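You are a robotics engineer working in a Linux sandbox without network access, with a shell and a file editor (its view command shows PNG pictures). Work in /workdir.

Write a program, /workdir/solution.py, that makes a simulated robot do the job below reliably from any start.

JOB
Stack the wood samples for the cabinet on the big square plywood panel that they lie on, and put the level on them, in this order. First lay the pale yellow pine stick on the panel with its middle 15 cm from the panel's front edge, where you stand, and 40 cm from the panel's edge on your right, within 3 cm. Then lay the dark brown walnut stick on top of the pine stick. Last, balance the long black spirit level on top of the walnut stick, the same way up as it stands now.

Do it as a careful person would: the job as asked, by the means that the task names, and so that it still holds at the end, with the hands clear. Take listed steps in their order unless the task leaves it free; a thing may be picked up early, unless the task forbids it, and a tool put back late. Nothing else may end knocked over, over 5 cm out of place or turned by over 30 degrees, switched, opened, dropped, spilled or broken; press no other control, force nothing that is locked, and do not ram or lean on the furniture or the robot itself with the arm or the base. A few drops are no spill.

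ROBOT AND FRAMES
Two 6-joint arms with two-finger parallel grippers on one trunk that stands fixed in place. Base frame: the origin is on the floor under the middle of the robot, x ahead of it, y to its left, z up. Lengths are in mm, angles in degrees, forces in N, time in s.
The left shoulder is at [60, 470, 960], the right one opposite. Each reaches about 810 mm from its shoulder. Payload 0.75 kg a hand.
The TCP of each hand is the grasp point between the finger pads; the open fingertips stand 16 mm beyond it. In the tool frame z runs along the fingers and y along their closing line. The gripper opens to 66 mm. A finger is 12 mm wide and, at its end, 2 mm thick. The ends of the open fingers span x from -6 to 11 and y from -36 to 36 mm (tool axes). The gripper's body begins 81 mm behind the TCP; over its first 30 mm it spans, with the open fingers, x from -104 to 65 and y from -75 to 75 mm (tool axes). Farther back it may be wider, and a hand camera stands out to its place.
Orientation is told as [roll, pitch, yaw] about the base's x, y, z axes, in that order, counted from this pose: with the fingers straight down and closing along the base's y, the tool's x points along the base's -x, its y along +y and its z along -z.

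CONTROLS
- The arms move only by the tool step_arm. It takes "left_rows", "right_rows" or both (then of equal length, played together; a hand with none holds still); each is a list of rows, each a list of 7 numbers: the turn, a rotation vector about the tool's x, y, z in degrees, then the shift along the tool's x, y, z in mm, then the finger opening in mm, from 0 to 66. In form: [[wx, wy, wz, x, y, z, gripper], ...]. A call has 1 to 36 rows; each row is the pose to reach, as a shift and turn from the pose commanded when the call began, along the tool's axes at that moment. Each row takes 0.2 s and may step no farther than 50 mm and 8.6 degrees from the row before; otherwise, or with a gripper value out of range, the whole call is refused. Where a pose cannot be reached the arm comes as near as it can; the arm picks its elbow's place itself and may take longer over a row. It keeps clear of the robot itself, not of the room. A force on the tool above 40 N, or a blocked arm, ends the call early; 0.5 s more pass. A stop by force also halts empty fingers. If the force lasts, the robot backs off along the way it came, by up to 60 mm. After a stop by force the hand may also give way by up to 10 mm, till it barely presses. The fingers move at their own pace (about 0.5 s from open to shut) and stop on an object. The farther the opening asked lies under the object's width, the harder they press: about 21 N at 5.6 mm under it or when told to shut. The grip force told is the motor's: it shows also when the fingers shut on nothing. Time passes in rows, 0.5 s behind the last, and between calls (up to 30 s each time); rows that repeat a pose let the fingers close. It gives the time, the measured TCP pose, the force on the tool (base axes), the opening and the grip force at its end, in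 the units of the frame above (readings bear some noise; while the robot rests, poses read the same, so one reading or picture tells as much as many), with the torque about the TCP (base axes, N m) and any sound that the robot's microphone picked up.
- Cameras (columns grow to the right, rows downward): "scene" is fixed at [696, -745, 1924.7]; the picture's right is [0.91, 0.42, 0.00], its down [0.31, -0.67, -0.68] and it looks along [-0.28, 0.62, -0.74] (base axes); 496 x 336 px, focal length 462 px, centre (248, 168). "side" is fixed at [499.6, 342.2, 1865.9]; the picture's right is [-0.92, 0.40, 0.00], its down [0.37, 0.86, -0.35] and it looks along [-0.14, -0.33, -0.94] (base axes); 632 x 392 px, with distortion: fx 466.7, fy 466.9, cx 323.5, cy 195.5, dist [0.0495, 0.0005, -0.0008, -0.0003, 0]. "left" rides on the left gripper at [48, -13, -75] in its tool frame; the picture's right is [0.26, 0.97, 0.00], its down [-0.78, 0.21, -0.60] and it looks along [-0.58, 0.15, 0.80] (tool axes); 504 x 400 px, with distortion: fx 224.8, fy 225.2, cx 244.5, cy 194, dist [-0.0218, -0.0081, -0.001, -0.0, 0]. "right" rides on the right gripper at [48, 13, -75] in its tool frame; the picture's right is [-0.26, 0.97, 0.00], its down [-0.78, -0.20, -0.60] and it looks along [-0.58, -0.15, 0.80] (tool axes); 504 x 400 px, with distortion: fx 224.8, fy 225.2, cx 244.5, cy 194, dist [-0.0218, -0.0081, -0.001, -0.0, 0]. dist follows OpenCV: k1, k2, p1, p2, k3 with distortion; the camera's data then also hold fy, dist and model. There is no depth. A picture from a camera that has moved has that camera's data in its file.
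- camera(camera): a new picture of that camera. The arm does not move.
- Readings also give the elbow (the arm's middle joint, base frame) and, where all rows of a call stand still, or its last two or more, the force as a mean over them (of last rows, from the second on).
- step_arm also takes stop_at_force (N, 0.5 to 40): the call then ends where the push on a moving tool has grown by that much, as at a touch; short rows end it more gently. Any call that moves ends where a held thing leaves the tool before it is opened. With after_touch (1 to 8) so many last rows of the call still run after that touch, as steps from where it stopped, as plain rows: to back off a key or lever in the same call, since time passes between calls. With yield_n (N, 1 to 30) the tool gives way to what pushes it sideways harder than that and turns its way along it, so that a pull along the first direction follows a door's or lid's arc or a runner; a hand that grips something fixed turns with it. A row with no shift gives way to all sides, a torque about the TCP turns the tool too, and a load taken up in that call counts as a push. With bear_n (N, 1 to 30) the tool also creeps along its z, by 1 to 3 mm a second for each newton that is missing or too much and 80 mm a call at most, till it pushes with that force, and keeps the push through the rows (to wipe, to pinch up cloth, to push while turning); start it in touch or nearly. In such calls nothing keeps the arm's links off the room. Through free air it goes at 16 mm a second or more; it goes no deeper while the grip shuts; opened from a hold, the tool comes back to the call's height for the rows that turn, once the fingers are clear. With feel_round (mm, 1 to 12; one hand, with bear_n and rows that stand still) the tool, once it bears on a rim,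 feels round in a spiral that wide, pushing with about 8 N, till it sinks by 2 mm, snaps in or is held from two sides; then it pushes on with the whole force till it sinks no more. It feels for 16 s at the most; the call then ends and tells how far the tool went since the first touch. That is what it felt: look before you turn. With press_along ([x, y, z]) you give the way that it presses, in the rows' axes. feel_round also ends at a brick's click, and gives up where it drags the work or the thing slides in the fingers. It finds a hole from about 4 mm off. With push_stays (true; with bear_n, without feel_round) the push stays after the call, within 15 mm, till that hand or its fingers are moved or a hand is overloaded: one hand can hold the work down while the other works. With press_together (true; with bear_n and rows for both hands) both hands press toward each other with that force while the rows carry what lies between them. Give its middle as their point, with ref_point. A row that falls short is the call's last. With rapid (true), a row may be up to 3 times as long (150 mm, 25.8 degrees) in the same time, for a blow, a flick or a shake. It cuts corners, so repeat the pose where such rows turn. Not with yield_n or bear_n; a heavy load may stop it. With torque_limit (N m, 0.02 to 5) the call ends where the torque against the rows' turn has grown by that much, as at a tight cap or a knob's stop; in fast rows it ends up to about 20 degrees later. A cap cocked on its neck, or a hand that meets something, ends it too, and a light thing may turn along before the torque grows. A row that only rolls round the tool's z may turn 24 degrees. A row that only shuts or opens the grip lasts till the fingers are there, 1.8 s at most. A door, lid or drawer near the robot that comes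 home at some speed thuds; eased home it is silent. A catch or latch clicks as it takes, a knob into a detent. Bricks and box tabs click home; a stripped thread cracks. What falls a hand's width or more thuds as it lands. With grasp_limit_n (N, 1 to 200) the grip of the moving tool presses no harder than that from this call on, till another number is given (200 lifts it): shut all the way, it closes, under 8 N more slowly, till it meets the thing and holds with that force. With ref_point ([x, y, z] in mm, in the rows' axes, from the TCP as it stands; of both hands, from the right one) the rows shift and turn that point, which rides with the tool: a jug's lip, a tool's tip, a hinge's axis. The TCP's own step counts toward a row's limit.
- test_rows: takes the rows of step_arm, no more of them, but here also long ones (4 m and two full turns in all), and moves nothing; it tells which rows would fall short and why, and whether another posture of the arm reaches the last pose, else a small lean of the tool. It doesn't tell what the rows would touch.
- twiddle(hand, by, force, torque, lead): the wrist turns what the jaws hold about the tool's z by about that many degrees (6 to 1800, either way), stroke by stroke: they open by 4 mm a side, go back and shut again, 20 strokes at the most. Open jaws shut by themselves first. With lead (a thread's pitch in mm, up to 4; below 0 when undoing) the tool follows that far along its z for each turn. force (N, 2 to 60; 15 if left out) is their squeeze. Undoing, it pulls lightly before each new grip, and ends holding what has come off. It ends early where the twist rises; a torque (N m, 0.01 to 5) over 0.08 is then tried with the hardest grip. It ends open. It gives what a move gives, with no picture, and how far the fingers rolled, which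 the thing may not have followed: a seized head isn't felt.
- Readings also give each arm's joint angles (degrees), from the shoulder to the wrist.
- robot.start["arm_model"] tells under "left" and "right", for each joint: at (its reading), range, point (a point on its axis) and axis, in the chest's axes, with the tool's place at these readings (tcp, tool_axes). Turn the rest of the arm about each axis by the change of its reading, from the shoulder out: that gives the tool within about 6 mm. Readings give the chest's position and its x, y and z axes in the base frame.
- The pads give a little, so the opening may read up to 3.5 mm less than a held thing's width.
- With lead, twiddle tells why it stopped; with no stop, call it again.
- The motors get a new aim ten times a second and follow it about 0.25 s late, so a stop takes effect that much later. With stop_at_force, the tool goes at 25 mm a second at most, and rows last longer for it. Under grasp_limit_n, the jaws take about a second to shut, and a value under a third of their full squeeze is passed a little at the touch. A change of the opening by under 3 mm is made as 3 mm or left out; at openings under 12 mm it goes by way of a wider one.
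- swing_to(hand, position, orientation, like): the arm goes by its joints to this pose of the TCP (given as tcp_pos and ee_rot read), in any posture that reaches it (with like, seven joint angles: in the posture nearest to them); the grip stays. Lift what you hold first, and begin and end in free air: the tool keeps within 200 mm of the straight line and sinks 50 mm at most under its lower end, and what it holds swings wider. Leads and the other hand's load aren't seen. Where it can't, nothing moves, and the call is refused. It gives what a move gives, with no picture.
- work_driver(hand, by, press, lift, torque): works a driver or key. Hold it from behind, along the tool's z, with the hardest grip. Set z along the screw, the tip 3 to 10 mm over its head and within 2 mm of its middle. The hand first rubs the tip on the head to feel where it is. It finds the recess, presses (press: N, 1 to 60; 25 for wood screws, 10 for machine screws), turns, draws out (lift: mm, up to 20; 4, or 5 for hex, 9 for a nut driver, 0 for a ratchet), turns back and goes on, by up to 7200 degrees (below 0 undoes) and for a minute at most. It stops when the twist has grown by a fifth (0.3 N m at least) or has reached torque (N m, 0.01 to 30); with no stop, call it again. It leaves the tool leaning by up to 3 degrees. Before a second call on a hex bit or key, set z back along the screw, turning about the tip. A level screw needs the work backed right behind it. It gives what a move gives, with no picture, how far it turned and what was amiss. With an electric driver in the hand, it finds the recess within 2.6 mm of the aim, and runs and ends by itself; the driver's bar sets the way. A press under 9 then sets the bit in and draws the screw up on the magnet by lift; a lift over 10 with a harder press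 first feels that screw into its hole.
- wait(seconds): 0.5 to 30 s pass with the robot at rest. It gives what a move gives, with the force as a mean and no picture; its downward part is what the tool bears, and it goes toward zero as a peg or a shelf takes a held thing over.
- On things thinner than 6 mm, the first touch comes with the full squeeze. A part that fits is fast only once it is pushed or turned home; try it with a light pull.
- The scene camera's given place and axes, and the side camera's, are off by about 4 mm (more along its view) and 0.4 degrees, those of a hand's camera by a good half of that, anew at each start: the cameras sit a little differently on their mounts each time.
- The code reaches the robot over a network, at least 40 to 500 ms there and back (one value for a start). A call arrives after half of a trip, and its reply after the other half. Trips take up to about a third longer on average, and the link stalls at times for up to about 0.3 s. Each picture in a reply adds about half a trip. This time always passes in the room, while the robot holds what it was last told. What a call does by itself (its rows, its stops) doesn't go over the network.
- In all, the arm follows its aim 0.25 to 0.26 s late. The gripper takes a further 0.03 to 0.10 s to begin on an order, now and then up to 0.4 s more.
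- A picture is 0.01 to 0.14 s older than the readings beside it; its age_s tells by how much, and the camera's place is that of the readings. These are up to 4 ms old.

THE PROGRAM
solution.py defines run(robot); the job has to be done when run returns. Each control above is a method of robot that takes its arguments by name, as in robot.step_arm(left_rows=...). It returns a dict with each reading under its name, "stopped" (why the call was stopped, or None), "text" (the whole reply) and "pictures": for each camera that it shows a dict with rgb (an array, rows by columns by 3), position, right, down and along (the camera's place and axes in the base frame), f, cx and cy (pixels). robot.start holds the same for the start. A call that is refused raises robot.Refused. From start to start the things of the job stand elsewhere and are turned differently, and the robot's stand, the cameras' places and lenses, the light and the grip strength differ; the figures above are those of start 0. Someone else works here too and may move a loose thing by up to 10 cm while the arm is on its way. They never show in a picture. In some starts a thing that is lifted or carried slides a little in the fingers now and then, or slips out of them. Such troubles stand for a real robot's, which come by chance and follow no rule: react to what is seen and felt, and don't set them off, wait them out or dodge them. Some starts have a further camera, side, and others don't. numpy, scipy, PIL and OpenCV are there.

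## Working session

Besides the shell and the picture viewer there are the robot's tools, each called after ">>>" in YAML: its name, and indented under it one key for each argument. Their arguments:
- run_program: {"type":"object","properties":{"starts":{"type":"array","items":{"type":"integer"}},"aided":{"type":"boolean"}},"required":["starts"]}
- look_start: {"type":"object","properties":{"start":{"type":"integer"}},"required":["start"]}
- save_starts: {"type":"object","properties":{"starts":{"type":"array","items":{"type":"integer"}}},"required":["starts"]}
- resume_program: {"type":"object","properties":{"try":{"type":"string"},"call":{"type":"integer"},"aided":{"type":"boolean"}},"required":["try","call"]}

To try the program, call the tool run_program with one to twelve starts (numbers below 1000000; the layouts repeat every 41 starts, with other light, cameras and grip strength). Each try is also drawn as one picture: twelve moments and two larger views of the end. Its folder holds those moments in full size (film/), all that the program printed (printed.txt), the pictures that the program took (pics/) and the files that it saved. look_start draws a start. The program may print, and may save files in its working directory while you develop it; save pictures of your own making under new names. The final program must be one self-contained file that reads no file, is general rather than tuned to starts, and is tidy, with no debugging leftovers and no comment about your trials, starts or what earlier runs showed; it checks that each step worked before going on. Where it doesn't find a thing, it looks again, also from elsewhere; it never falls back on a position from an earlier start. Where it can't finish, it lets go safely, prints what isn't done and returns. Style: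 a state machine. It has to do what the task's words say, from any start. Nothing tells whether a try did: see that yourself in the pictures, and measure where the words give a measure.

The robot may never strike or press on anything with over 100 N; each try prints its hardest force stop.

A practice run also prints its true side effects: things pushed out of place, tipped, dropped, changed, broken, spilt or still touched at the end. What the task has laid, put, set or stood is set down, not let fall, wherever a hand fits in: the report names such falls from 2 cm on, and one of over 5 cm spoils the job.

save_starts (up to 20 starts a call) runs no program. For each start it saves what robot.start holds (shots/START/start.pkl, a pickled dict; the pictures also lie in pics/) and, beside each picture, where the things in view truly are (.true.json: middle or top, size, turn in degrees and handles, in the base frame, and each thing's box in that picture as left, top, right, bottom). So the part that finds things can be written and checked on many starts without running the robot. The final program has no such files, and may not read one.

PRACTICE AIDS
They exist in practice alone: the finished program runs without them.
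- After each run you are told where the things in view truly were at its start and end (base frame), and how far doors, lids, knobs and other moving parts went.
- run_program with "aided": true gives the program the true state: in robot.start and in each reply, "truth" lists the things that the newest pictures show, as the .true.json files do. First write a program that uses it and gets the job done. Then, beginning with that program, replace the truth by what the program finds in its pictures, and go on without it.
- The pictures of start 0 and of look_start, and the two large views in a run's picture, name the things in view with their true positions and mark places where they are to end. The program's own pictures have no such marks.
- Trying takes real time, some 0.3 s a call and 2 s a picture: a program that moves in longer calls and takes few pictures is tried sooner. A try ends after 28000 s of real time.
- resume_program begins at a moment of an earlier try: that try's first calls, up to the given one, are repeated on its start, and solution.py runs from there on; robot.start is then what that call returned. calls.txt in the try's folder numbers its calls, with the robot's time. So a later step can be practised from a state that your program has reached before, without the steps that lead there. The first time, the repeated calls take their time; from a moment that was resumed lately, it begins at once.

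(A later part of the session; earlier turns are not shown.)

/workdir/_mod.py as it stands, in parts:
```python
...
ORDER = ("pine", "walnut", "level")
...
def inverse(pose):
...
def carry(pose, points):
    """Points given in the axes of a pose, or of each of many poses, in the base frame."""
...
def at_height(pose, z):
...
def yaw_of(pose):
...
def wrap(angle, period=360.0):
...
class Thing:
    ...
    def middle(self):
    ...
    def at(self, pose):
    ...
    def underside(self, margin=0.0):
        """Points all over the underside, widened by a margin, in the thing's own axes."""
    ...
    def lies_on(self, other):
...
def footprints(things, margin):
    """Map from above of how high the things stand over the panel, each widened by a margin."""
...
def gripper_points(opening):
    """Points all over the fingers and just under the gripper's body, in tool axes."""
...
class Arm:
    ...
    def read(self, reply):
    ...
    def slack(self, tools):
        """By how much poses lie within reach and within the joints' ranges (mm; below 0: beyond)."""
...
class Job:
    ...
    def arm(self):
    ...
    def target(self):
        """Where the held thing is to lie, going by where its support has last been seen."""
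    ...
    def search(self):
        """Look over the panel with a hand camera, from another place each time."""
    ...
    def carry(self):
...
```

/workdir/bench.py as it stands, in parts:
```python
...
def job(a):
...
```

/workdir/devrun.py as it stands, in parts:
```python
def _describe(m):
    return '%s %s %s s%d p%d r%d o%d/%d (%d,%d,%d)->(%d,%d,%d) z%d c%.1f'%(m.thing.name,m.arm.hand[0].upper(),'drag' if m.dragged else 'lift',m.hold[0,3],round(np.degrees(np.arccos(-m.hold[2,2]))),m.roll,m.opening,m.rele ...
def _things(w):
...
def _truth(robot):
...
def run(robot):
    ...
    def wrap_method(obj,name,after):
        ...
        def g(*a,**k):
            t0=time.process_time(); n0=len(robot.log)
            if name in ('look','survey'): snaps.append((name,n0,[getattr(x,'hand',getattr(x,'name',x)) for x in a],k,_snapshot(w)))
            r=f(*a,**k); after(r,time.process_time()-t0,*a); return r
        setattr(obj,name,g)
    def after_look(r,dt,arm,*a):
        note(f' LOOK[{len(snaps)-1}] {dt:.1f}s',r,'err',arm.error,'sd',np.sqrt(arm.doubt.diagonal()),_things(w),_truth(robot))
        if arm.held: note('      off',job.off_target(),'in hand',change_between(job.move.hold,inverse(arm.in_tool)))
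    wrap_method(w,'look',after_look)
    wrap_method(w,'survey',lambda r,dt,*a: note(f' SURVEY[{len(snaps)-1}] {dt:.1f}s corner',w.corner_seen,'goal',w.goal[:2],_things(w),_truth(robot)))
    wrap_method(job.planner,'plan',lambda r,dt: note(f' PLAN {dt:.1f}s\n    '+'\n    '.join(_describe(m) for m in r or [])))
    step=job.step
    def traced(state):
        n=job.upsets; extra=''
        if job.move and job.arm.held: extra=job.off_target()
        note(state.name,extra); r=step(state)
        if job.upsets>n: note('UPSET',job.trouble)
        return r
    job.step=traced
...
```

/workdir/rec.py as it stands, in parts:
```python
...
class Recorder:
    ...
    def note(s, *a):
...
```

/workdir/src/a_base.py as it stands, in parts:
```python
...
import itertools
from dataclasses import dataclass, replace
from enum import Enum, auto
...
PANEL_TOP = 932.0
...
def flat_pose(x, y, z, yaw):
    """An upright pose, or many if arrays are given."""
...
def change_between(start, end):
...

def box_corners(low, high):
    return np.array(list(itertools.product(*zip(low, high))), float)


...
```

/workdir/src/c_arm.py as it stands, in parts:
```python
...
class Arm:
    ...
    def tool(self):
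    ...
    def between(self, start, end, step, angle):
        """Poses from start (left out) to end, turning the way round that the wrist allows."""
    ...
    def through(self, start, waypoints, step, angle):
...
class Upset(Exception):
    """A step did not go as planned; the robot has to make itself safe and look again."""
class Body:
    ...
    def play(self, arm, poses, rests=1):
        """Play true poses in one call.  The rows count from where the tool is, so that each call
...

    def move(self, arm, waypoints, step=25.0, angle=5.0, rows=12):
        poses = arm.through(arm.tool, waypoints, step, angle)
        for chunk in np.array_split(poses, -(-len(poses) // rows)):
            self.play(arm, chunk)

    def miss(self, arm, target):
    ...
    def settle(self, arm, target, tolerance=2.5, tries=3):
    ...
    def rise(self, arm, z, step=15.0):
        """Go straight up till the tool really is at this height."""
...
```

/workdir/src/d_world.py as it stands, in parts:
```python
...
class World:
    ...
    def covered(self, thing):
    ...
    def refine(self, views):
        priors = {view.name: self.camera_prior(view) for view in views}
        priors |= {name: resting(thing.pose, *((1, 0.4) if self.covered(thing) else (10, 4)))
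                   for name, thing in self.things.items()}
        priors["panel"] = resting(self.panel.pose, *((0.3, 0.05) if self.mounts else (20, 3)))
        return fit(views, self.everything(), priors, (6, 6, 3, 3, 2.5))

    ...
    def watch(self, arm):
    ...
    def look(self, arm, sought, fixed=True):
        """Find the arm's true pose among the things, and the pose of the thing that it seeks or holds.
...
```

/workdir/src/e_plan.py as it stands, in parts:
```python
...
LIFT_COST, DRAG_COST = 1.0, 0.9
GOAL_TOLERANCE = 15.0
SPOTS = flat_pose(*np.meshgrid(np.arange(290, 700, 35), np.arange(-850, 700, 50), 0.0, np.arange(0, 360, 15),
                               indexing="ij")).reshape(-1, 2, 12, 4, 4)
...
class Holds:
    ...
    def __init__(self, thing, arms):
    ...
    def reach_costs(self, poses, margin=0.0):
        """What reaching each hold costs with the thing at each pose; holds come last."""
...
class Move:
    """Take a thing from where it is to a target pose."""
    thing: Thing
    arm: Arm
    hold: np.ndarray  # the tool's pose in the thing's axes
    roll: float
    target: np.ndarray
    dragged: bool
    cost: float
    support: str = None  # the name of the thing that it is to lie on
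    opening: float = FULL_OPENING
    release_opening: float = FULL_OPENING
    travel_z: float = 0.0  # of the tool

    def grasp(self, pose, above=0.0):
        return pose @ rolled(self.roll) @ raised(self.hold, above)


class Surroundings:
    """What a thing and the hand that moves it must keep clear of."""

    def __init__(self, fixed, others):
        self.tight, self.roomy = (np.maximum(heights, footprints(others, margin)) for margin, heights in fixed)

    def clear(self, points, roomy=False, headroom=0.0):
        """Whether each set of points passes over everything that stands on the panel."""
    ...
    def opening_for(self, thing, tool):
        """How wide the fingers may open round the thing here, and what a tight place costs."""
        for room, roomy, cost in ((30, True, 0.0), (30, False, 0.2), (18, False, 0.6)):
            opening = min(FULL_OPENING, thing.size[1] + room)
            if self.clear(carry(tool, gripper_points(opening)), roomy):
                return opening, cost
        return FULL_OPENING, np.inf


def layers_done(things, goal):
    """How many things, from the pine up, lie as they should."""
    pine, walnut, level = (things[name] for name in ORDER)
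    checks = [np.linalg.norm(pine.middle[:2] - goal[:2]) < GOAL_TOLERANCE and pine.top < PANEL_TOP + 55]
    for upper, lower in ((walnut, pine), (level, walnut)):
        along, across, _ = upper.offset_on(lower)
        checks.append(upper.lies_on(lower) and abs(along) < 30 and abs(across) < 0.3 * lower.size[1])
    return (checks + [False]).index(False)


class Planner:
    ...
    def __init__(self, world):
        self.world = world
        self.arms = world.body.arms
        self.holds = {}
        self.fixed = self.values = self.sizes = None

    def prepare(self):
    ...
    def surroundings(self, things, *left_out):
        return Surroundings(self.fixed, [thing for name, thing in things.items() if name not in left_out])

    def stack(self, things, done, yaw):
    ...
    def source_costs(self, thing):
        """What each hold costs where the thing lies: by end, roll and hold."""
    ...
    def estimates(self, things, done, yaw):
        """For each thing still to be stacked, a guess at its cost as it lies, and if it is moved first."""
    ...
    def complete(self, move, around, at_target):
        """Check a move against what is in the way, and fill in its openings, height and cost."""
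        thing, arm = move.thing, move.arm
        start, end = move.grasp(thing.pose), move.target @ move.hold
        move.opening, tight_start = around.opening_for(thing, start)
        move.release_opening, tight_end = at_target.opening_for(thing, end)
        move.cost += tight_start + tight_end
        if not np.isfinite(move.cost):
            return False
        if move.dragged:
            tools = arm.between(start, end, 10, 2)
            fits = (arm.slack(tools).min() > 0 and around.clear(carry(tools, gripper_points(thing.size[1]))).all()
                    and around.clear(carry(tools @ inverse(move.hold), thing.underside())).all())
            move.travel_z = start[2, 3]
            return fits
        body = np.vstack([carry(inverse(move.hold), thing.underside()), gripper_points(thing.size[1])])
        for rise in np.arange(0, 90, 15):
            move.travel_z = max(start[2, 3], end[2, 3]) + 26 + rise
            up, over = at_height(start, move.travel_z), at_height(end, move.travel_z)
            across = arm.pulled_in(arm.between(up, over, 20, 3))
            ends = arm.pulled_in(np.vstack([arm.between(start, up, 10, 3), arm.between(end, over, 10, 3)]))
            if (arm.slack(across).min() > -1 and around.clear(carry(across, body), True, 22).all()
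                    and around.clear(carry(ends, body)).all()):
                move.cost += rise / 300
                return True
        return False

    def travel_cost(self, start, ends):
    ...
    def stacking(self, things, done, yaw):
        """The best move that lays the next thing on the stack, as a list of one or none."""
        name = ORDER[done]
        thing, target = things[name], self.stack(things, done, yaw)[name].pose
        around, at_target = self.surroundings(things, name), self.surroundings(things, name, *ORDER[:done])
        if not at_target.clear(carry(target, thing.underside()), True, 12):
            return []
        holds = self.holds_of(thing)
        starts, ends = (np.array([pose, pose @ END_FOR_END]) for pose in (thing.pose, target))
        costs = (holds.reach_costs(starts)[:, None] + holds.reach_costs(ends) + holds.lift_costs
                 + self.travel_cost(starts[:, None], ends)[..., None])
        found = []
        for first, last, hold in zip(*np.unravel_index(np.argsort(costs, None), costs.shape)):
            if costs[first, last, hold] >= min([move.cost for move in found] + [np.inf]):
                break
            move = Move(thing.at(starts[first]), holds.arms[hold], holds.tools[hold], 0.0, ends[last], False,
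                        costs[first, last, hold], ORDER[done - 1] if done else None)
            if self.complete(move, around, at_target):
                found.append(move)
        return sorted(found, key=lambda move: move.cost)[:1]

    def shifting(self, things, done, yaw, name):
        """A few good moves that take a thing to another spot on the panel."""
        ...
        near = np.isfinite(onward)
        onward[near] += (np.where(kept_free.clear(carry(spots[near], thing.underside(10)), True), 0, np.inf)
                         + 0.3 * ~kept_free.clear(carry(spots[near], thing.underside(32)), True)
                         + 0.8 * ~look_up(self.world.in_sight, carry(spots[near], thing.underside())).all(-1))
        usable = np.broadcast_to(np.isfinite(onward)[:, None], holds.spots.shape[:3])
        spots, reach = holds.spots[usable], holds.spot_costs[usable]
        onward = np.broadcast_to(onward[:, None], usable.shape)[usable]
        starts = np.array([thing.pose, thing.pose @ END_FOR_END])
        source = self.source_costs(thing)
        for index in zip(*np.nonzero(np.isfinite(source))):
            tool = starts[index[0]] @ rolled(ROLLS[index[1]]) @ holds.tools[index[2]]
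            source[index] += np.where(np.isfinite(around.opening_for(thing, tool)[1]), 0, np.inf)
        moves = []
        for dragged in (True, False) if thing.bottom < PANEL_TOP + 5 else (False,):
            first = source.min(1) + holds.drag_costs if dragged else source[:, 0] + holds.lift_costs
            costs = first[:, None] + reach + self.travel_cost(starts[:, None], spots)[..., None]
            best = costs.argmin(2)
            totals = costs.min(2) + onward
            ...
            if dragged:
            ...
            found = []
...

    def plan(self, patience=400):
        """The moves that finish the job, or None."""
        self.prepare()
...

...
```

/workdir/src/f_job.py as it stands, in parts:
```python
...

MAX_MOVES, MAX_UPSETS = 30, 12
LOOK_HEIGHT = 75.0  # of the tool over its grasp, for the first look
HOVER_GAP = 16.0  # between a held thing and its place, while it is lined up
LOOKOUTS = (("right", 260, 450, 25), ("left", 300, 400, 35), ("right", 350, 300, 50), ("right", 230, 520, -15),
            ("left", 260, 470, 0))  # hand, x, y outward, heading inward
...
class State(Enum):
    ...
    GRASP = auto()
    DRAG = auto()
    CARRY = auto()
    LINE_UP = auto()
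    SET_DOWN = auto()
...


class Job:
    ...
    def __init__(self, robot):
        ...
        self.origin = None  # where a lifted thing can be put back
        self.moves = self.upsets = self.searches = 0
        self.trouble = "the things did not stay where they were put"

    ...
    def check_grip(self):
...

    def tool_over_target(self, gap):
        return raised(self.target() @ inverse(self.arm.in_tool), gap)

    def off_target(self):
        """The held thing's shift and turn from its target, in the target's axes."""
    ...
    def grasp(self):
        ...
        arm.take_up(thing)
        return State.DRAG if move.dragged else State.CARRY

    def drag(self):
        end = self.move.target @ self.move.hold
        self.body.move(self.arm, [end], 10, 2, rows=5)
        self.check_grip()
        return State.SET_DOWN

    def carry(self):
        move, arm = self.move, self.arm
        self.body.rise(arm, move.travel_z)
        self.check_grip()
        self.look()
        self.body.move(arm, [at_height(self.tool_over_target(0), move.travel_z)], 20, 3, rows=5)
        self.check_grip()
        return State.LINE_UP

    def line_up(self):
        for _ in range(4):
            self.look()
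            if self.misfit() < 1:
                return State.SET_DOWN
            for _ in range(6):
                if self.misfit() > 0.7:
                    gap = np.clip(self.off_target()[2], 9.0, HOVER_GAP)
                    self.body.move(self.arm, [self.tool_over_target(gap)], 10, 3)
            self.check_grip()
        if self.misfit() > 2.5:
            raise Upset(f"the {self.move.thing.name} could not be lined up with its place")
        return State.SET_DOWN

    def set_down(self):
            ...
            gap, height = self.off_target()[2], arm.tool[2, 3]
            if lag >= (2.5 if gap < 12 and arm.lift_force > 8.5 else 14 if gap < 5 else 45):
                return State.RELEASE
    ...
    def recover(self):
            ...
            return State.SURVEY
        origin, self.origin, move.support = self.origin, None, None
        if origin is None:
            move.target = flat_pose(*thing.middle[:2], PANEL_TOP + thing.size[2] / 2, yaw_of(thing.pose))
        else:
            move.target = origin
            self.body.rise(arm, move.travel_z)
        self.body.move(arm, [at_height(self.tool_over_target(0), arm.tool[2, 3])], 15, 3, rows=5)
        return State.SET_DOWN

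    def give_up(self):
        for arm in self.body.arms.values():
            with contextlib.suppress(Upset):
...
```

```bash
cd /workdir && python - <<'E'
p='src/e_plan.py'; s=open(p).read()
def rep(a,b,n=1):
    global s
    assert s.count(a)==n,(a,s.count(a)); s=s.replace(a,b)
rep('''    def __init__(self, fixed, others):
        self.tight, self.roomy = (np.maximum(heights, footprints(others, margin)) for margin, heights in fixed)
''','''    def __init__(self, fixed, others, leeway=0.0):
        self.tight, self.roomy = (np.maximum(heights, footprints(others, max(margin, 3 + leeway)))
                                  for margin, heights in fixed)
''')
rep('((30, True, 0.0), (30, False, 0.2), (18, False, 0.6))','((30, True, 0.0), (30, False, 0.4), (18, False, 1.0))')
rep('''        self.fixed = self.values = self.sizes = None
''','''        self.fixed = self.values = None
        self.leeway = 0.0  # extra room for the move in question
        self.moves_left = 0  # of the last plan
''')
rep('''        return Surroundings(self.fixed, [thing for name, thing in things.items() if name not in left_out])
''','''        return Surroundings(self.fixed, [thing for name, thing in things.items() if name not in left_out], self.leeway)
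''')
rep('''            move.travel_z = max(start[2, 3], end[2, 3]) + 26 + rise
            up, over = at_height(start, move.travel_z), at_height(end, move.travel_z)
''','''            move.travel_z = max(thing.middle[2], move.target[2, 3]) + HEADROOM + 2 + rise
            up, over = (at_height(pose, move.travel_z) @ move.hold for pose in (thing.pose, move.target))
''')
rep('around.clear(carry(across, body), True, 22).all()','around.clear(carry(across, body), True, HEADROOM).all()')
rep('''            fits = (arm.slack(tools).min() > 0 and around.clear(carry(tools, gripper_points(thing.size[1]))).all()
                    and around.clear(carry(tools @ inverse(move.hold), thing.underside())).all())
            move.travel_z = start[2, 3]
            return fits
''','''            return (arm.slack(tools).min() > 0 and around.clear(carry(tools, gripper_points(thing.size[1]))).all()
                    and around.clear(carry(tools @ inverse(move.hold), thing.underside())).all())
''')
rep("    travel_z: float = 0.0  # of the tool\n","    travel_z: float = 0.0  # of the thing's middle, while it is carried\n")
rep("GOAL_TOLERANCE = 15.0\n","HEADROOM = 32.0  # under a carried thing\nGOAL_TOLERANCE = 15.0\n")
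rep("holds.reach_costs(starts)[:, None] + holds.reach_costs(ends) + holds.lift_costs","holds.reach_costs(starts)[:, None] + holds.reach_costs(ends, self.leeway) + holds.lift_costs")
rep('''            costs = first[:, None] + reach + self.travel_cost(starts[:, None], spots)[..., None]
''','''            costs = first[:, None] + reach + travel[..., None]
''')
rep('''        source = self.source_costs(thing)
        for index in''','''        travel = self.travel_cost(starts[:, None], spots)
        travel[travel < 0.012] = np.inf  # it lies there already
        source = self.source_costs(thing)
        for index in''')
rep('abs(across) < 0.3 * lower.size[1]','abs(across) < 0.33 * lower.size[1]')
old=s[s.index('    def plan(self, patience=400):'):]
new='''    def search(self, leeway, patience=300):
        """The moves that finish the job, or None.  All but the first have this much room to spare."""
        things = dict(self.world.things)
        done = layers_done(things, self.world.goal)
        queue, serial = [], itertools.count()

        def offer(things, done, yaw, moves):
            spent = sum(move.cost for move in moves)
            guesses = self.estimates(things, done, yaw)
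            ahead = sum(as_it_lies for as_it_lies, _ in guesses.values())
            if np.isfinite(ahead):
                extras = {name: moved - as_it_lies + 0.01 for name, (as_it_lies, moved) in guesses.items()}
                for name, extra in ({None: 0.0} | extras).items():
                    if np.isfinite(extra):
                        rank = spent + 1.3 * (ahead + extra)
                        heapq.heappush(queue, (rank, next(serial), things, done, yaw, moves, name))

        if done:
            offer(things, done, yaw_of(things[ORDER[done - 1]].pose), [])
        for yaw in range(0, 180, 10):
            if not done or abs(wrap(yaw - yaw_of(things["pine"].pose), 180)) > 7:
                offer(things, 0, yaw, [])
        for _ in range(patience):
            if not queue:
                break
            *_, things, done, yaw, moves, name = heapq.heappop(queue)
            if done == len(ORDER):
                return moves
            thing = things[name or ORDER[done]]
            if any(other.lies_on(thing) for other in things.values()):
                continue
            self.leeway = leeway if moves else 0.0
            for move in self.shifting(things, done, yaw, name) if name else self.stacking(things, done, yaw):
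                offer(things | {thing.name: thing.at(move.target)}, done + (name is None), yaw, moves + [move])
        return None

    def plan(self):
        """The moves that finish the job, or None.

        Things never land quite as planned, so a plan should leave room; it may use that room up
        where it would otherwise grow longer than the last plan.
        """
        self.prepare()
        plans = []
        for leeway in (7.0, 3.0, 0.0):
            plans += filter(None, [self.search(leeway)])
            if plans and (len(plans[-1]) <= self.moves_left or not self.moves_left):
                break
        best = min(plans, key=len, default=None)
        self.moves_left = len(best) - 1 if best else 0
        return best
'''
s=s.replace(old,new)
open(p,'w').write(s)
E
sed -i 's/m.travel_z-(m.grasp(m.thing.pose))\[2,3\]/max(0,m.travel_z-m.thing.middle[2])/' t8.py devrun.py
export OMP_NUM_THREADS=1; time python t8.py scene,side | cut -c1-330
```

```text
0 1.1s p L lift s0 p12 r0 o66/66 ->(404,67,-20) z34 c1.2 | w L lift s0 p34 r0 o62/62 ->(404,67,-20) z79 c1.6 | l L drag s-206 p0 r14 o54/54 ->(535,350,-90) z0 c1.3 | l L lift s0 p24 r0 o54/54 ->(404,67,-20) z110 c1.5
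1 0.9s w R drag s0 p0 r0 o62/62 ->(325,-250,59) z0 c0.9 | p L lift s0 p34 r0 o66/66 ->(403,-32,-90) z34 c1.7 | w R lift s0 p24 r0 o62/62 ->(403,-32,90) z80 c1.4 | l R lift s0 p34 r0 o54/54 ->(403,-32,90) z110 c1.6
2 1.8s l R drag s-206 p18 r-14 o54/54 ->(605,-300,75) z0 c1.3 | p L drag s18 p24 r0 o66/66 ->(360,100,59) z0 c1.3 | p R lift s-18 p34 r0 o66/66 ->(448,-80,29) z34 c1.6 | w R lift s0 p24 r0 o62/62 ->(448,-80,29) z79 c1.3 | l R lift s0 p34 r0 o54/54 ->(448,-80,29) z110 c1.6
3 0.9s p L lift s0 p34 r0 o66/66 ->(409,-27,-90) z34 c1.6 | w R lift s0 p24 r0 o62/62 ->(409,-27,90) z80 c1.4 | l R drag s-206 p34 r0 o54/54 ->(500,-100,75) z0 c1.3 | l R lift s-36 p24 r0 o54/54 ->(409,-27,90) z110 c1.5
4 0.9s w R drag s-36 p0 r0 o62/62 ->(325,-50,119) z0 c1.0 | p L lift s0 p24 r0 o66/66 ->(404,23,-50) z34 c1.4 | w L lift s0 p24 r0 o62/62 ->(404,23,-50) z79 c1.3 | l L drag s-206 p18 r14 o54/54 ->(500,100,-59) z0 c1.3 | l L lift s-18 p24 r0 o54/54 ->(404,23,-50) z110 c1.4
5 0.8s p L lift s0 p34 r0 o66/66 ->(402,-31,-90) z34 c1.6 | w R lift s0 p24 r0 o62/62 ->(402,-31,90) z79 c1.4 | l R drag s-206 p0 r-14 o54/54 ->(500,-150,90) z0 c1.2 | l R lift s0 p34 r0 o54/54 ->(402,-31,90) z110 c1.4
6 7.3s w R lift s0 p0 r0 o62/62 ->(500,-300,-14) z34 c1.0 | l R drag s-206 p18 r0 o54/54 ->(535,-150,14) z0 c1.1 | p L drag s-55 p18 r0 o66/66 ->(395,0,-90) z0 c1.2 | p R lift s0 p34 r0 o66/66 ->(501,-33,29) z34 c1.5 | w R lift s-18 p34 r0 o62/62 ->(501,-33,29) z79 c1.6 | l R lift s-36 p34 r0 o54/54 ->(501,-33,29) z110 c1.6
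7 1.9s p L drag s-55 p18 r0 o66/66 ->(395,0,-90) z0 c1.2 | l R drag s-206 p0 r-28 o54/54 ->(605,-350,59) z0 c1.8 | w R drag s-72 p0 r0 o62/62 ->(465,-250,14) z0 c0.9 | p R lift s0 p24 r0 o66/66 ->(511,-138,20) z34 c1.5 | w R lift s0 p24 r0 o62/62 ->(511,-138,20) z80 c1.2 | l R lift s-18 p24 r0 o54/54 ->(511,-138,20) z110 c1.5
8 0.8s p L lift s0 p24 r0 o66/66 ->(502,72,-40) z34 c1.4 | w R drag s-72 p0 r-14 o62/62 ->(395,-50,105) z0 c1.3 | w L lift s0 p34 r0 o62/62 ->(502,72,-40) z80 c1.5 | l L drag s-118 p0 r41 o54/54 ->(570,150,-30) z0 c2.7 | l L lift s-36 p24 r0 o54/54 ->(502,72,-40) z110 c1.5
9 0.8s p L lift s0 p34 r0 o66/66 ->(405,-33,-90) z34 c1.7 | w R lift s-18 p24 r0 o62/62 ->(405,-33,90) z79 c1.4 | l R drag s-206 p18 r0 o54/54 ->(500,-150,90) z0 c1.2 | l R lift s0 p34 r0 o54/54 ->(405,-33,90) z110 c1.4
10 0.9s p L lift s0 p34 r0 o66/66 ->(404,-32,-70) z34 c1.6 | w R lift s0 p34 r0 o62/62 ->(404,-32,110) z80 c1.6 | l L drag s-206 p18 r0 o54/54 ->(500,50,-59) z0 c1.1 | l L lift s-18 p34 r0 o54/54 ->(404,-32,-70) z110 c1.6
11 0.8s w R drag s-18 p0 r0 o62/62 ->(465,-200,75) z0 c0.9 | p L lift s0 p34 r0 o66/66 ->(398,-30,-90) z34 c1.6 | w R lift s0 p24 r0 o62/62 ->(398,-30,90) z79 c1.3 | l R drag s-206 p18 r-14 o54/54 ->(500,-150,90) z0 c1.3 | l R lift s0 p34 r0 o54/54 ->(398,-30,90) z110 c1.4
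12 0.9s p L lift s0 p34 r0 o66/66 ->(453,16,-100) z34 c1.8 | w R lift s-18 p34 r0 o62/62 ->(453,16,80) z80 c1.7 | l R drag s-206 p18 r-14 o54/54 ->(535,-100,75) z0 c1.2 | l R lift s-36 p34 r0 o54/54 ->(453,16,80) z110 c1.8
13 3.2s l L lift s-18 p34 r0 o54/54 ->(500,200,0) z79 c2.3 | w R drag s-51 p0 r14 o62/62 ->(360,-100,-59) z0 c1.3 | p L lift s0 p34 r0 o66/66 ->(450,11,-50) z34 c1.5 | w L lift s-18 p34 r0 o62/62 ->(450,11,-50) z79 c1.5 | l L lift s-18 p34 r0 o54/54 ->(450,11,-50) z110 c1.6
14 0.8s w R drag s-72 p0 r0 o62/62 ->(500,-250,105) z0 c1.0 | p L lift s0 p34 r0 o66/66 ->(405,-33,-90) z34 c1.7 | w R lift s0 p24 r0 o62/62 ->(405,-33,90) z80 c1.4 | l L drag s-206 p34 r0 o54/54 ->(500,-100,-90) z0 c1.2 | l R lift s0 p34 r0 o54/54 ->(405,-33,90) z110 c1.4
15 1.9s l R drag s-206 p0 r0 o54/54 ->(430,-350,105) z0 c1.0 | p L drag s-55 p18 r0 o66/66 ->(395,50,-90) z0 c1.2 | p R lift s0 p34 r0 o66/66 ->(503,-129,80) z34 c1.6 | w R lift s0 p34 r0 o62/62 ->(503,-129,80) z80 c1.7 | l R lift s0 p34 r0 o54/54 ->(503,-129,80) z110 c1.5
16 17.8s p L lift s0 p34 r0 o66/66 ->(395,-50,-90) z79 c1.9 | l L drag s-206 p18 r0 o54/54 ->(535,150,-30) z0 c1.0 | p R lift s0 p34 r0 o66/66 ->(509,-31,50) z34 c1.5 | w R lift s-18 p34 r0 o62/62 ->(509,-31,50) z80 c1.6 | l L lift s0 p24 r0 o54/54 ->(395,50,-90) z109 c1.6 | l R lift s-18 p34 r0 o54/54 ->(509,-31,50) z110 c2.2
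17 0.7s p R lift s-36 p34 r0 o66/66 ->(458,-80,40) z34 c1.9 | w R lift s0 p24 r0 o62/62 ->(458,-80,40) z80 c1.3 | l R drag s-206 p0 r-28 o54/54 ->(570,-300,75) z0 c1.8 | l R lift s-18 p24 r0 o54/54 ->(458,-80,40) z110 c1.4
18 1.6s w R drag s-18 p0 r0 o62/62 ->(325,-150,119) z0 c0.9 | p L lift s0 p24 r0 o66/66 ->(399,-26,-80) z79 c2.2 | w R lift s0 p24 r0 o62/62 ->(399,-26,100) z80 c1.4 | l R lift s-36 p34 r0 o54/54 ->(399,-26,100) z110 c1.8
19 1.1s p L lift s-18 p24 r0 o66/66 ->(457,15,-50) z34 c1.4 | w R drag s-72 p0 r0 o62/62 ->(360,-100,105) z0 c1.0 | w L lift s-18 p34 r0 o62/62 ->(457,15,-50) z80 c1.6 | l L drag s-206 p0 r28 o54/54 ->(535,100,-59) z0 c1.8 | l L lift s-18 p34 r0 o54/54 ->(457,15,-50) z110 c1.5
20 0.8s w R drag s-72 p18 r0 o62/62 ->(360,100,59) z0 c1.1 | p L lift s-18 p34 r0 o66/66 ->(451,-28,-50) z64 c1.7 | w L lift s-18 p34 r0 o62/62 ->(451,-28,-50) z80 c1.7 | l L drag s-206 p18 r14 o54/54 ->(535,50,-59) z0 c1.4 | l L lift s-36 p34 r0 o54/54 ->(451,-28,-50) z110 c1.7
21 1.7s p L drag s0 p0 r0 o66/66 ->(360,200,0) z0 c1.4 | p L lift s0 p34 r0 o66/66 ->(403,-32,-90) z34 c1.7 | w R lift s0 p24 r0 o62/62 ->(403,-32,90) z80 c1.3 | l R lift s-18 p34 r0 o54/54 ->(403,-32,90) z110 c1.6
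22 0.7s p L lift s0 p24 r0 o66/66 ->(403,21,-50) z34 c1.3 | w L lift s-36 p24 r0 o62/62 ->(403,21,-50) z80 c1.6 | l L drag s-206 p18 r0 o54/54 ->(500,100,-59) z0 c1.0 | l L lift s-18 p24 r0 o54/54 ->(403,21,-50) z110 c1.4
23 0.8s p L drag s-55 p18 r0 o66/66 ->(395,0,-90) z0 c1.2 | w R drag s-72 p0 r14 o62/62 ->(430,-300,-45) z0 c1.2 | p R lift s0 p24 r0 o66/66 ->(504,-128,40) z34 c1.4 | w R lift s0 p24 r0 o62/62 ->(504,-128,40) z79 c1.4 | l R drag s-206 p0 r-41 o54/54 ->(570,-250,59) z0 c2.8 | l R lift s-18 p24 r0 o54/54 ->(504,-128,40) z110 c1.4
24 8.1s l L drag s-206 p18 r0 o54/54 ->(500,0,-14) z0 c1.0 | l R drag s-206 p0 r14 o54/54 ->(465,-200,29) z0 c1.4 | p L drag s-55 p18 r0 o66/66 ->(360,-50,-75) z0 c1.2 | p R lift s0 p24 r0 o66/66 ->(460,-83,0) z34 c1.4 | w R lift s0 p24 r0 o62/62 ->(460,-83,0) z80 c1.4 | l R lift s0 p34 r0 o54/54 ->(460,-83,0) z110 c1.5
25 0.9s p R lift s0 p34 r0 o66/66 ->(405,-80,29) z34 c1.7 | l R drag s-206 p18 r-14 o54/54 ->(535,-200,75) z0 c1.4 | w R lift s18 p12 r0 o62/62 ->(405,-80,29) z79 c1.7 | l R lift s0 p24 r0 o54/54 ->(405,-80,29) z110 c1.3
26 0.7s p R lift s0 p0 r0 o66/66 ->(399,-431,29) z34 c1.2 | w R lift s0 p0 r0 o62/62 ->(399,-431,29) z79 c1.3 | l R lift s0 p0 r0 o54/54 ->(399,-431,29) z110 c1.2
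27 0.7s p L lift s-36 p34 r0 o66/66 ->(403,-73,-90) z34 c1.8 | w R lift s0 p12 r0 o62/62 ->(403,-73,90) z79 c1.2 | l R drag s-206 p18 r-14 o54/54 ->(500,-200,90) z0 c1.5 | l R lift s0 p24 r0 o54/54 ->(403,-73,90) z110 c1.3
28 0.9s w R drag s-72 p18 r0 o62/62 ->(360,-50,105) z0 c1.2 | p L lift s-18 p24 r0 o66/66 ->(453,12,-40) z64 c1.5 | w L lift s0 p34 r0 o62/62 ->(453,12,-40) z80 c1.5 | l L drag s-206 p18 r28 o54/54 ->(535,100,-59) z0 c2.0 | l L lift s-18 p34 r0 o54/54 ->(453,12,-40) z110 c1.6
29 1.3s l R drag s-206 p0 r0 o54/54 ->(500,-150,0) z0 c1.0 | p L drag s-36 p12 r0 o66/66 ->(360,0,-90) z0 c1.2 | p R lift s0 p24 r0 o66/66 ->(453,-24,40) z34 c1.4 | w R lift s-18 p24 r0 o62/62 ->(453,-24,40) z80 c1.5 | l R lift s-36 p24 r0 o54/54 ->(453,-24,40) z110 c2.0
real	1m55.008s
user	1m55.495s
sys	0m1.604s
```

```bash
cd /workdir && python - <<'E'
p='src/f_job.py'; s=open(p).read()
def rep(a,b,n=1):
    global s
    assert s.count(a)==n,(a,s.count(a)); s=s.replace(a,b)
rep("    DRAG = auto()\n","    DRAG = auto()\n    LIFT = auto()\n")
rep("MAX_MOVES, MAX_UPSETS = 30, 12\n","MAX_MOVES, MAX_UPSETS, MAX_NEW_GRIPS = 30, 15, 3\n")
rep("LOOKOUTS = (","PRESSING = 8.5  # upward force on the tool that friction in the joints does not account for\nLOOKOUTS = (")
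rep("self.moves = self.upsets = self.searches = 0","self.moves = self.upsets = self.searches = self.new_grips = 0")
rep("return State.DRAG if move.dragged else State.CARRY","return State.DRAG if move.dragged else State.LIFT")
rep("arm.lift_force > 8.5","arm.lift_force > PRESSING")
rep('''    def tool_over_target(self, gap):
''','''    def hoist(self, shortfall=0.0):
        """Rise till all of the held thing is at its travelling height, however it sits in the fingers."""
        thing = self.move.thing
        lacking = self.move.travel_z - thing.size[2] / 2 - thing.bottom
        if lacking > shortfall:
            self.body.rise(self.arm, self.arm.tool[2, 3] + lacking)
            self.check_grip()

    def carry_over_target(self):
        """Carry the held thing a stretch at a time, and see after each whether it has slid."""
        arm, height = self.arm, self.move.travel_z
        path = arm.between(arm.tool, at_height(self.target(), height) @ inverse(arm.in_tool), 20, 3) @ arm.in_tool
        for stretch in split(path, 5):
            self.hoist(10.0)
            self.body.move(arm, [at_height(stretch[-1], height) @ inverse(arm.in_tool)], 20, 3)
            self.check_grip()
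            self.world.watch(arm)

    def tool_over_target(self, gap):
''')
old=s[s.index('    def drag(self):'):s.index('    def line_up(self):')]
new='''    def drag(self):
        """Slide the thing over the panel, easing it up a little so as not to press on it."""
        arm = self.arm
        height = arm.tool[2, 3] + 3
        for stretch in split(arm.between(arm.tool, self.move.target @ self.move.hold, 10, 2), 4):
            self.body.move(arm, [at_height(stretch[-1], height)], 10, 2)
            self.check_grip()
            if arm.lift_force > PRESSING:
                height = max(height, arm.tool[2, 3] + 5)
        self.body.settle(arm, at_height(stretch[-1], height), 8.0, 2)
        return State.SET_DOWN

    def lift(self):
        thing = self.move.thing
        self.hoist()
        self.look()
        over_top = inverse(self.arm.in_tool)[2, 3] - thing.size[2] / 2
        if over_top > 6 and self.new_grips < MAX_NEW_GRIPS:
            self.new_grips += 1
            raise Upset(f"the {thing.name} slid down to the fingertips")
        return State.CARRY

    def carry(self):
        self.carry_over_target()
        return State.LINE_UP

'''
s=s.replace(old,new)
old=s[s.index("        origin, self.origin, move.support = self.origin, None, None"):s.index('    def give_up(self):')]
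new='''        origin, self.origin, move.support = self.origin, None, None
        if origin is None:
            move.target = flat_pose(*thing.middle[:2], PANEL_TOP + thing.size[2] / 2, yaw_of(thing.pose))
            return State.SET_DOWN
        move.target = origin
        if np.linalg.norm(self.off_target()[:2]) > 20 or abs(self.off_target()[5]) > 6:
            self.carry_over_target()
        self.body.move(arm, [self.tool_over_target(HOVER_GAP + 8)], 10, 3)
        return State.LINE_UP

'''
s=s.replace(old,new)
open(p,'w').write(s)

p='src/c_arm.py'; s=open(p).read()
rep('''        poses = arm.through(arm.tool, waypoints, step, angle)
        for chunk in np.array_split(poses, -(-len(poses) // rows)):
            self.play(arm, chunk)
''','''        for stretch in split(arm.through(arm.tool, waypoints, step, angle), 12):
            self.play(arm, stretch)
''')
rep("def move(self, arm, waypoints, step=25.0, angle=5.0, rows=12):","def move(self, arm, waypoints, step=25.0, angle=5.0):")
open(p,'w').write(s)
p='src/a_base.py'; s=open(p).read()
rep('''def box_corners(low, high):''','''def split(path, most):
    """A path in stretches of about equal length, each of so many poses at the most."""
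    return np.array_split(path, -(-len(path) // most))


def box_corners(low, high):''')
rep("from dataclasses import dataclass, replace","from dataclasses import dataclass")
open(p,'w').write(s)
p='src/d_world.py'; s=open(p).read()
rep("((1, 0.4) if self.covered(thing) else (10, 4))","((2, 1) if self.covered(thing) else (10, 4))")
open(p,'w').write(s)
E
python - <<'E'
p='/workdir/devrun.py'; s=open(p).read()
s=s.replace("    wrap_method(w,'look',after_look)\n","    wrap_method(w,'look',after_look)\n    wrap_method(w,'watch',lambda r,dt,arm: note(f' WATCH {dt:.1f}s off',job.off_target(),'in hand',change_between(job.move.hold,inverse(arm.in_tool)),_truth(robot)))\n")
open(p,'w').write(s)
E
export OMP_NUM_THREADS=1; ./build.sh dev; time python bench.py 010,011
```

```text
S pine 117 rms [0.7 1.2 0.1 0.4] max [2.2 4.4 0.4 1.1] mean z 0.0
S walnut 117 rms [0.6 1.1 0.4 0.4] max [1.8 4.6 0.7 1.9] mean z 0.4
S level 117 rms [0.6 0.5 0.4 0.3] max [1.4 1.4 1.1 0.7] mean z 0.2
A pine 23 rms [0.5 0.6 0.  0.3] max [1.  1.2 0.  0.6] mean z -0.0
A walnut 29 rms [0.9 1.  0.4 0.4] max [2.7 1.9 0.7 1. ] mean z 0.3
A level 43 rms [0.8 0.5 0.1 0.3] max [2.3 1.2 0.3 0.6] mean z 0.0
B pine 23 rms [0.7 0.6 0.  0.4] max [1.5 1.3 0.1 0.9] mean z 0.0
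B walnut 29 rms [1.4 1.1 0.4 0.6] max [4.4 2.9 0.7 0.9] mean z 0.3
B level 42 rms [1.  0.6 0.1 0.4] max [2.5 1.7 0.3 0.8] mean z 0.0
H pine 48 rms [1.5 1.4 1.7 0.8] max [3.8 4.2 4.3 1.9] mean z 0.8
H walnut 64 rms [0.7 1.3 1.4 0.4] max [2.2 4.6 4.7 1.1] mean z 0.3
H level 57 rms [0.9 0.9 1.5 0.4] max [2.4 2.6 4.9 1. ] mean z 0.6
mean time {'S': np.float64(0.68), 'A': np.float64(0.33), 'B': np.float64(0.14), 'H': np.float64(0.32)}
real	1m34.593s
user	2m56.678s
sys	0m2.473s
```

>>> run_program:
  starts: [18,19,20,21,22,23,24,25,26,27,28,29]
  aided: true

```text
start 18: the program ran to its end; ended at 276 s after 230 calls; force stops 0; side effects: none; picture: runs/012_start18/film.png
truly, at the start (base frame, mm): pine offcut middle [509.0, 258.0, 955.0], turned -90.0 degrees; square plywood panel middle [1014.0, 339.0, 926.0], turned -89.0 degrees; walnut offcut middle [359.0, -87.0, 947.0], turned -61.0 degrees; spirit level middle [517.0, -49.0, 955.0], turned -89.0 degrees; tape measure middle [450.0, 330.0, 965.0], turned -90.0 degrees
truly, at the end (base frame, mm): pine offcut middle [405.0, -29.0, 955.0], turned -180.0 degrees; square plywood panel middle [1014.0, 339.0, 926.0], turned -89.0 degrees; walnut offcut middle [406.0, -28.0, 993.0], turned -90.0 degrees; spirit level middle [398.0, -28.0, 1031.0], turned -87.0 degrees; tape measure middle [450.0, 330.0, 965.0], turned -90.0 degrees

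start 19: the program ran to its end; ended at 276 s after 200 calls; force stops 0; side effects: none; picture: runs/012_start19/film.png
truly, at the start (base frame, mm): pine offcut middle [413.0, 123.0, 955.0], turned -90.0 degrees; square plywood panel middle [1064.0, 389.0, 926.0], turned -89.0 degrees; walnut offcut middle [506.0, -209.0, 947.0], turned 88.0 degrees; spirit level middle [621.0, 76.0, 955.0], turned -100.0 degrees; tape measure middle [500.0, 380.0, 965.0], turned -90.0 degrees
truly, at the end (base frame, mm): pine offcut middle [453.0, 18.0, 955.0], turned -139.0 degrees; square plywood panel middle [1064.0, 389.0, 926.0], turned -89.0 degrees; walnut offcut middle [454.0, 16.0, 993.0], turned 130.0 degrees; spirit level middle [455.0, 16.0, 1031.0], turned -50.0 degrees; tape measure middle [500.0, 380.0, 965.0], turned -90.0 degrees

start 20: the program ran to its end; ended at 248 s after 209 calls; force stops 0; side effects: none; picture: runs/012_start20/film.png
truly, at the start (base frame, mm): pine offcut middle [458.0, 251.0, 955.0], turned -90.0 degrees; square plywood panel middle [1064.0, 339.0, 926.0], turned -89.0 degrees; walnut offcut middle [425.0, -57.0, 947.0], turned -126.0 degrees; spirit level middle [612.0, 2.0, 955.0], turned -89.0 degrees; tape measure middle [500.0, 330.0, 965.0], turned -90.0 degrees
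truly, at the end (base frame, mm): pine offcut middle [457.0, -33.0, 955.0], turned -140.0 degrees; square plywood panel middle [1064.0, 339.0, 926.0], turned -89.0 degrees; walnut offcut middle [456.0, -32.0, 993.0], turned -49.0 degrees; spirit level middle [455.0, -32.0, 1031.0], turned -49.0 degrees; tape measure middle [500.0, 330.0, 965.0], turned -90.0 degrees

start 21: the program ran to its end; ended at 443 s after 126 calls; force stops 0; side effects: none; picture: runs/012_start21/film.png
truly, at the start (base frame, mm): pine offcut middle [496.0, 251.0, 955.0], turned -90.0 degrees; square plywood panel middle [1014.0, 339.0, 926.0], turned -89.0 degrees; walnut offcut middle [414.0, -255.0, 947.0], turned 81.0 degrees; spirit level middle [514.0, -58.0, 955.0], turned -91.0 degrees; tape measure middle [450.0, 330.0, 965.0], turned -90.0 degrees
truly, at the end (base frame, mm): pine offcut middle [406.0, -32.0, 955.0], turned -180.0 degrees; square plywood panel middle [1014.0, 339.0, 926.0], turned -89.0 degrees; walnut offcut middle [414.0, -255.0, 947.0], turned 81.0 degrees; spirit level middle [514.0, -58.0, 955.0], turned -91.0 degrees; tape measure middle [450.0, 330.0, 965.0], turned -90.0 degrees
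Not done: the walnut stick does not lie on the pine stick; the level does not rest on the walnut stick. The last trouble was that no way was found to bring the things to the stack.

start 22: the program ran to its end; ended at 653 s after 207 calls; force stops 0; side effects: none; picture: runs/012_start22/film.png
truly, at the start (base frame, mm): pine offcut middle [351.0, 169.0, 955.0], turned -90.0 degrees; square plywood panel middle [1014.0, 389.0, 926.0], turned -89.0 degrees; walnut offcut middle [394.0, -75.0, 947.0], turned -35.0 degrees; spirit level middle [591.0, 79.0, 955.0], turned -76.0 degrees; tape measure middle [450.0, 380.0, 965.0], turned -90.0 degrees
truly, at the end (base frame, mm): pine offcut middle [407.0, 17.0, 955.0], turned -139.0 degrees; square plywood panel middle [1014.0, 389.0, 926.0], turned -89.0 degrees; walnut offcut middle [406.0, 17.0, 993.0], turned -50.0 degrees; spirit level middle [406.0, 18.0, 1031.0], turned -50.0 degrees; tape measure middle [450.0, 380.0, 965.0], turned -90.0 degrees
Not done: the level does not rest on the walnut stick. The last trouble was that no way was found to bring the things to the stack.

start 23: the program ran to its end; ended at 409 s after 252 calls; force stops 0; side effects: none; picture: runs/012_start23/film.png
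truly, at the start (base frame, mm): pine offcut middle [479.0, 109.0, 955.0], turned -90.0 degrees; square plywood panel middle [1114.0, 239.0, 926.0], turned -89.0 degrees; walnut offcut middle [550.0, -182.0, 947.0], turned 136.0 degrees; spirit level middle [699.0, -116.0, 955.0], turned 100.0 degrees; tape measure middle [550.0, 230.0, 965.0], turned -90.0 degrees
truly, at the end (base frame, mm): pine offcut middle [508.0, -128.0, 955.0], turned 130.0 degrees; square plywood panel middle [1114.0, 239.0, 926.0], turned -89.0 degrees; walnut offcut middle [509.0, -127.0, 993.0], turned -140.0 degrees; spirit level middle [509.0, -128.0, 1031.0], turned 41.0 degrees

start 24: the program ran to its end; ended at 369 s after 240 calls; force stops 0; side effects: none; picture: runs/012_start24/film.png
truly, at the start (base frame, mm): pine offcut middle [462.0, 93.0, 955.0], turned -90.0 degrees; square plywood panel middle [1064.0, 289.0, 926.0], turned -89.0 degrees; walnut offcut middle [577.0, -265.0, 947.0], turned 25.0 degrees; spirit level middle [506.0, -64.0, 955.0], turned -24.0 degrees; tape measure middle [500.0, 280.0, 965.0], turned -90.0 degrees
truly, at the end (base frame, mm): pine offcut middle [455.0, -80.0, 955.0], turned 129.0 degrees; square plywood panel middle [1064.0, 289.0, 926.0], turned -89.0 degrees; walnut offcut middle [457.0, -77.0, 993.0], turned 39.0 degrees; spirit level middle [458.0, -78.0, 1031.0], turned 40.0 degrees

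start 25: the program ran to its end; ended at 191 s after 170 calls; force stops 0; side effects: none; picture: runs/012_start25/film.png
truly, at the start (base frame, mm): pine offcut middle [321.0, 44.0, 955.0], turned -90.0 degrees; square plywood panel middle [1014.0, 289.0, 926.0], turned -89.0 degrees; walnut offcut middle [372.0, -189.0, 947.0], turned 4.0 degrees; spirit level middle [580.0, -57.0, 955.0], turned 100.0 degrees; tape measure middle [450.0, 280.0, 965.0], turned -90.0 degrees
truly, at the end (base frame, mm): pine offcut middle [408.0, -81.0, 955.0], turned -69.0 degrees; square plywood panel middle [1014.0, 289.0, 926.0], turned -89.0 degrees; walnut offcut middle [408.0, -78.0, 993.0], turned 21.0 degrees; spirit level middle [408.0, -78.0, 1031.0], turned 21.0 degrees; tape measure middle [450.0, 280.0, 965.0], turned -90.0 degrees

start 26: the program ran to its end; ended at 154 s after 140 calls; force stops 0; side effects: none; picture: runs/012_start26/film.png
truly, at the start (base frame, mm): pine offcut middle [322.0, -146.0, 955.0], turned -90.0 degrees; square plywood panel middle [1014.0, -61.0, 926.0], turned -89.0 degrees; walnut offcut middle [411.0, -642.0, 947.0], turned -76.0 degrees; spirit level middle [538.0, -479.0, 955.0], turned -88.0 degrees; tape measure middle [450.0, -70.0, 965.0], turned -90.0 degrees
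truly, at the end (base frame, mm): pine offcut middle [404.0, -432.0, 955.0], turned -60.0 degrees; square plywood panel middle [1014.0, -61.0, 926.0], turned -89.0 degrees; walnut offcut middle [403.0, -431.0, 993.0], turned -149.0 degrees; spirit level middle [403.0, -431.0, 1031.0], turned -149.0 degrees

start 27: the program ran to its end; ended at 240 s after 208 calls; force stops 0; side effects: none; picture: runs/012_start27/film.png
truly, at the start (base frame, mm): pine offcut middle [391.0, 67.0, 955.0], turned -90.0 degrees; square plywood panel middle [1014.0, 289.0, 926.0], turned -89.0 degrees; walnut offcut middle [332.0, -175.0, 947.0], turned -78.0 degrees; spirit level middle [572.0, 16.0, 955.0], turned 97.0 degrees; tape measure middle [450.0, 280.0, 965.0], turned -90.0 degrees
truly, at the end (base frame, mm): pine offcut middle [405.0, -81.0, 955.0], turned -180.0 degrees; square plywood panel middle [1014.0, 289.0, 926.0], turned -89.0 degrees; walnut offcut middle [404.0, -80.0, 993.0], turned -90.0 degrees; spirit level middle [404.0, -82.0, 1031.0], turned 90.0 degrees; tape measure middle [450.0, 280.0, 965.0], turned -90.0 degrees

start 28: the program ran to its end; ended at 258 s after 208 calls; force stops 0; side effects: none; picture: runs/012_start28/film.png
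truly, at the start (base frame, mm): pine offcut middle [364.0, 154.0, 955.0], turned -90.0 degrees; square plywood panel middle [1064.0, 389.0, 926.0], turned -89.0 degrees; walnut offcut middle [473.0, -56.0, 947.0], turned -163.0 degrees; spirit level middle [638.0, -9.0, 955.0], turned -93.0 degrees; tape measure middle [500.0, 380.0, 965.0], turned -90.0 degrees
truly, at the end (base frame, mm): pine offcut middle [454.0, 18.0, 955.0], turned -139.0 degrees; square plywood panel middle [1064.0, 389.0, 926.0], turned -89.0 degrees; walnut offcut middle [451.0, 18.0, 993.0], turned -50.0 degrees; spirit level middle [450.0, 18.0, 1031.0], turned -50.0 degrees; tape measure middle [500.0, 380.0, 965.0], turned -90.0 degrees

start 29: the program ran to its end; ended at 286 s after 204 calls; force stops 0; side effects: none; picture: runs/012_start29/film.png
truly, at the start (base frame, mm): pine offcut middle [510.0, 149.0, 955.0], turned -90.0 degrees; square plywood panel middle [1064.0, 339.0, 926.0], turned -89.0 degrees; walnut offcut middle [454.0, -248.0, 947.0], turned 177.0 degrees; spirit level middle [474.0, -46.0, 955.0], turned -2.0 degrees; tape measure middle [500.0, 330.0, 965.0], turned -90.0 degrees
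truly, at the end (base frame, mm): pine offcut middle [457.0, -29.0, 955.0], turned 130.0 degrees; square plywood panel middle [1064.0, 339.0, 926.0], turned -89.0 degrees; walnut offcut middle [456.0, -27.0, 993.0], turned -139.0 degrees; spirit level middle [456.0, -26.0, 1031.0], turned 41.0 degrees; tape measure middle [500.0, 330.0, 965.0], turned -90.0 degrees
```

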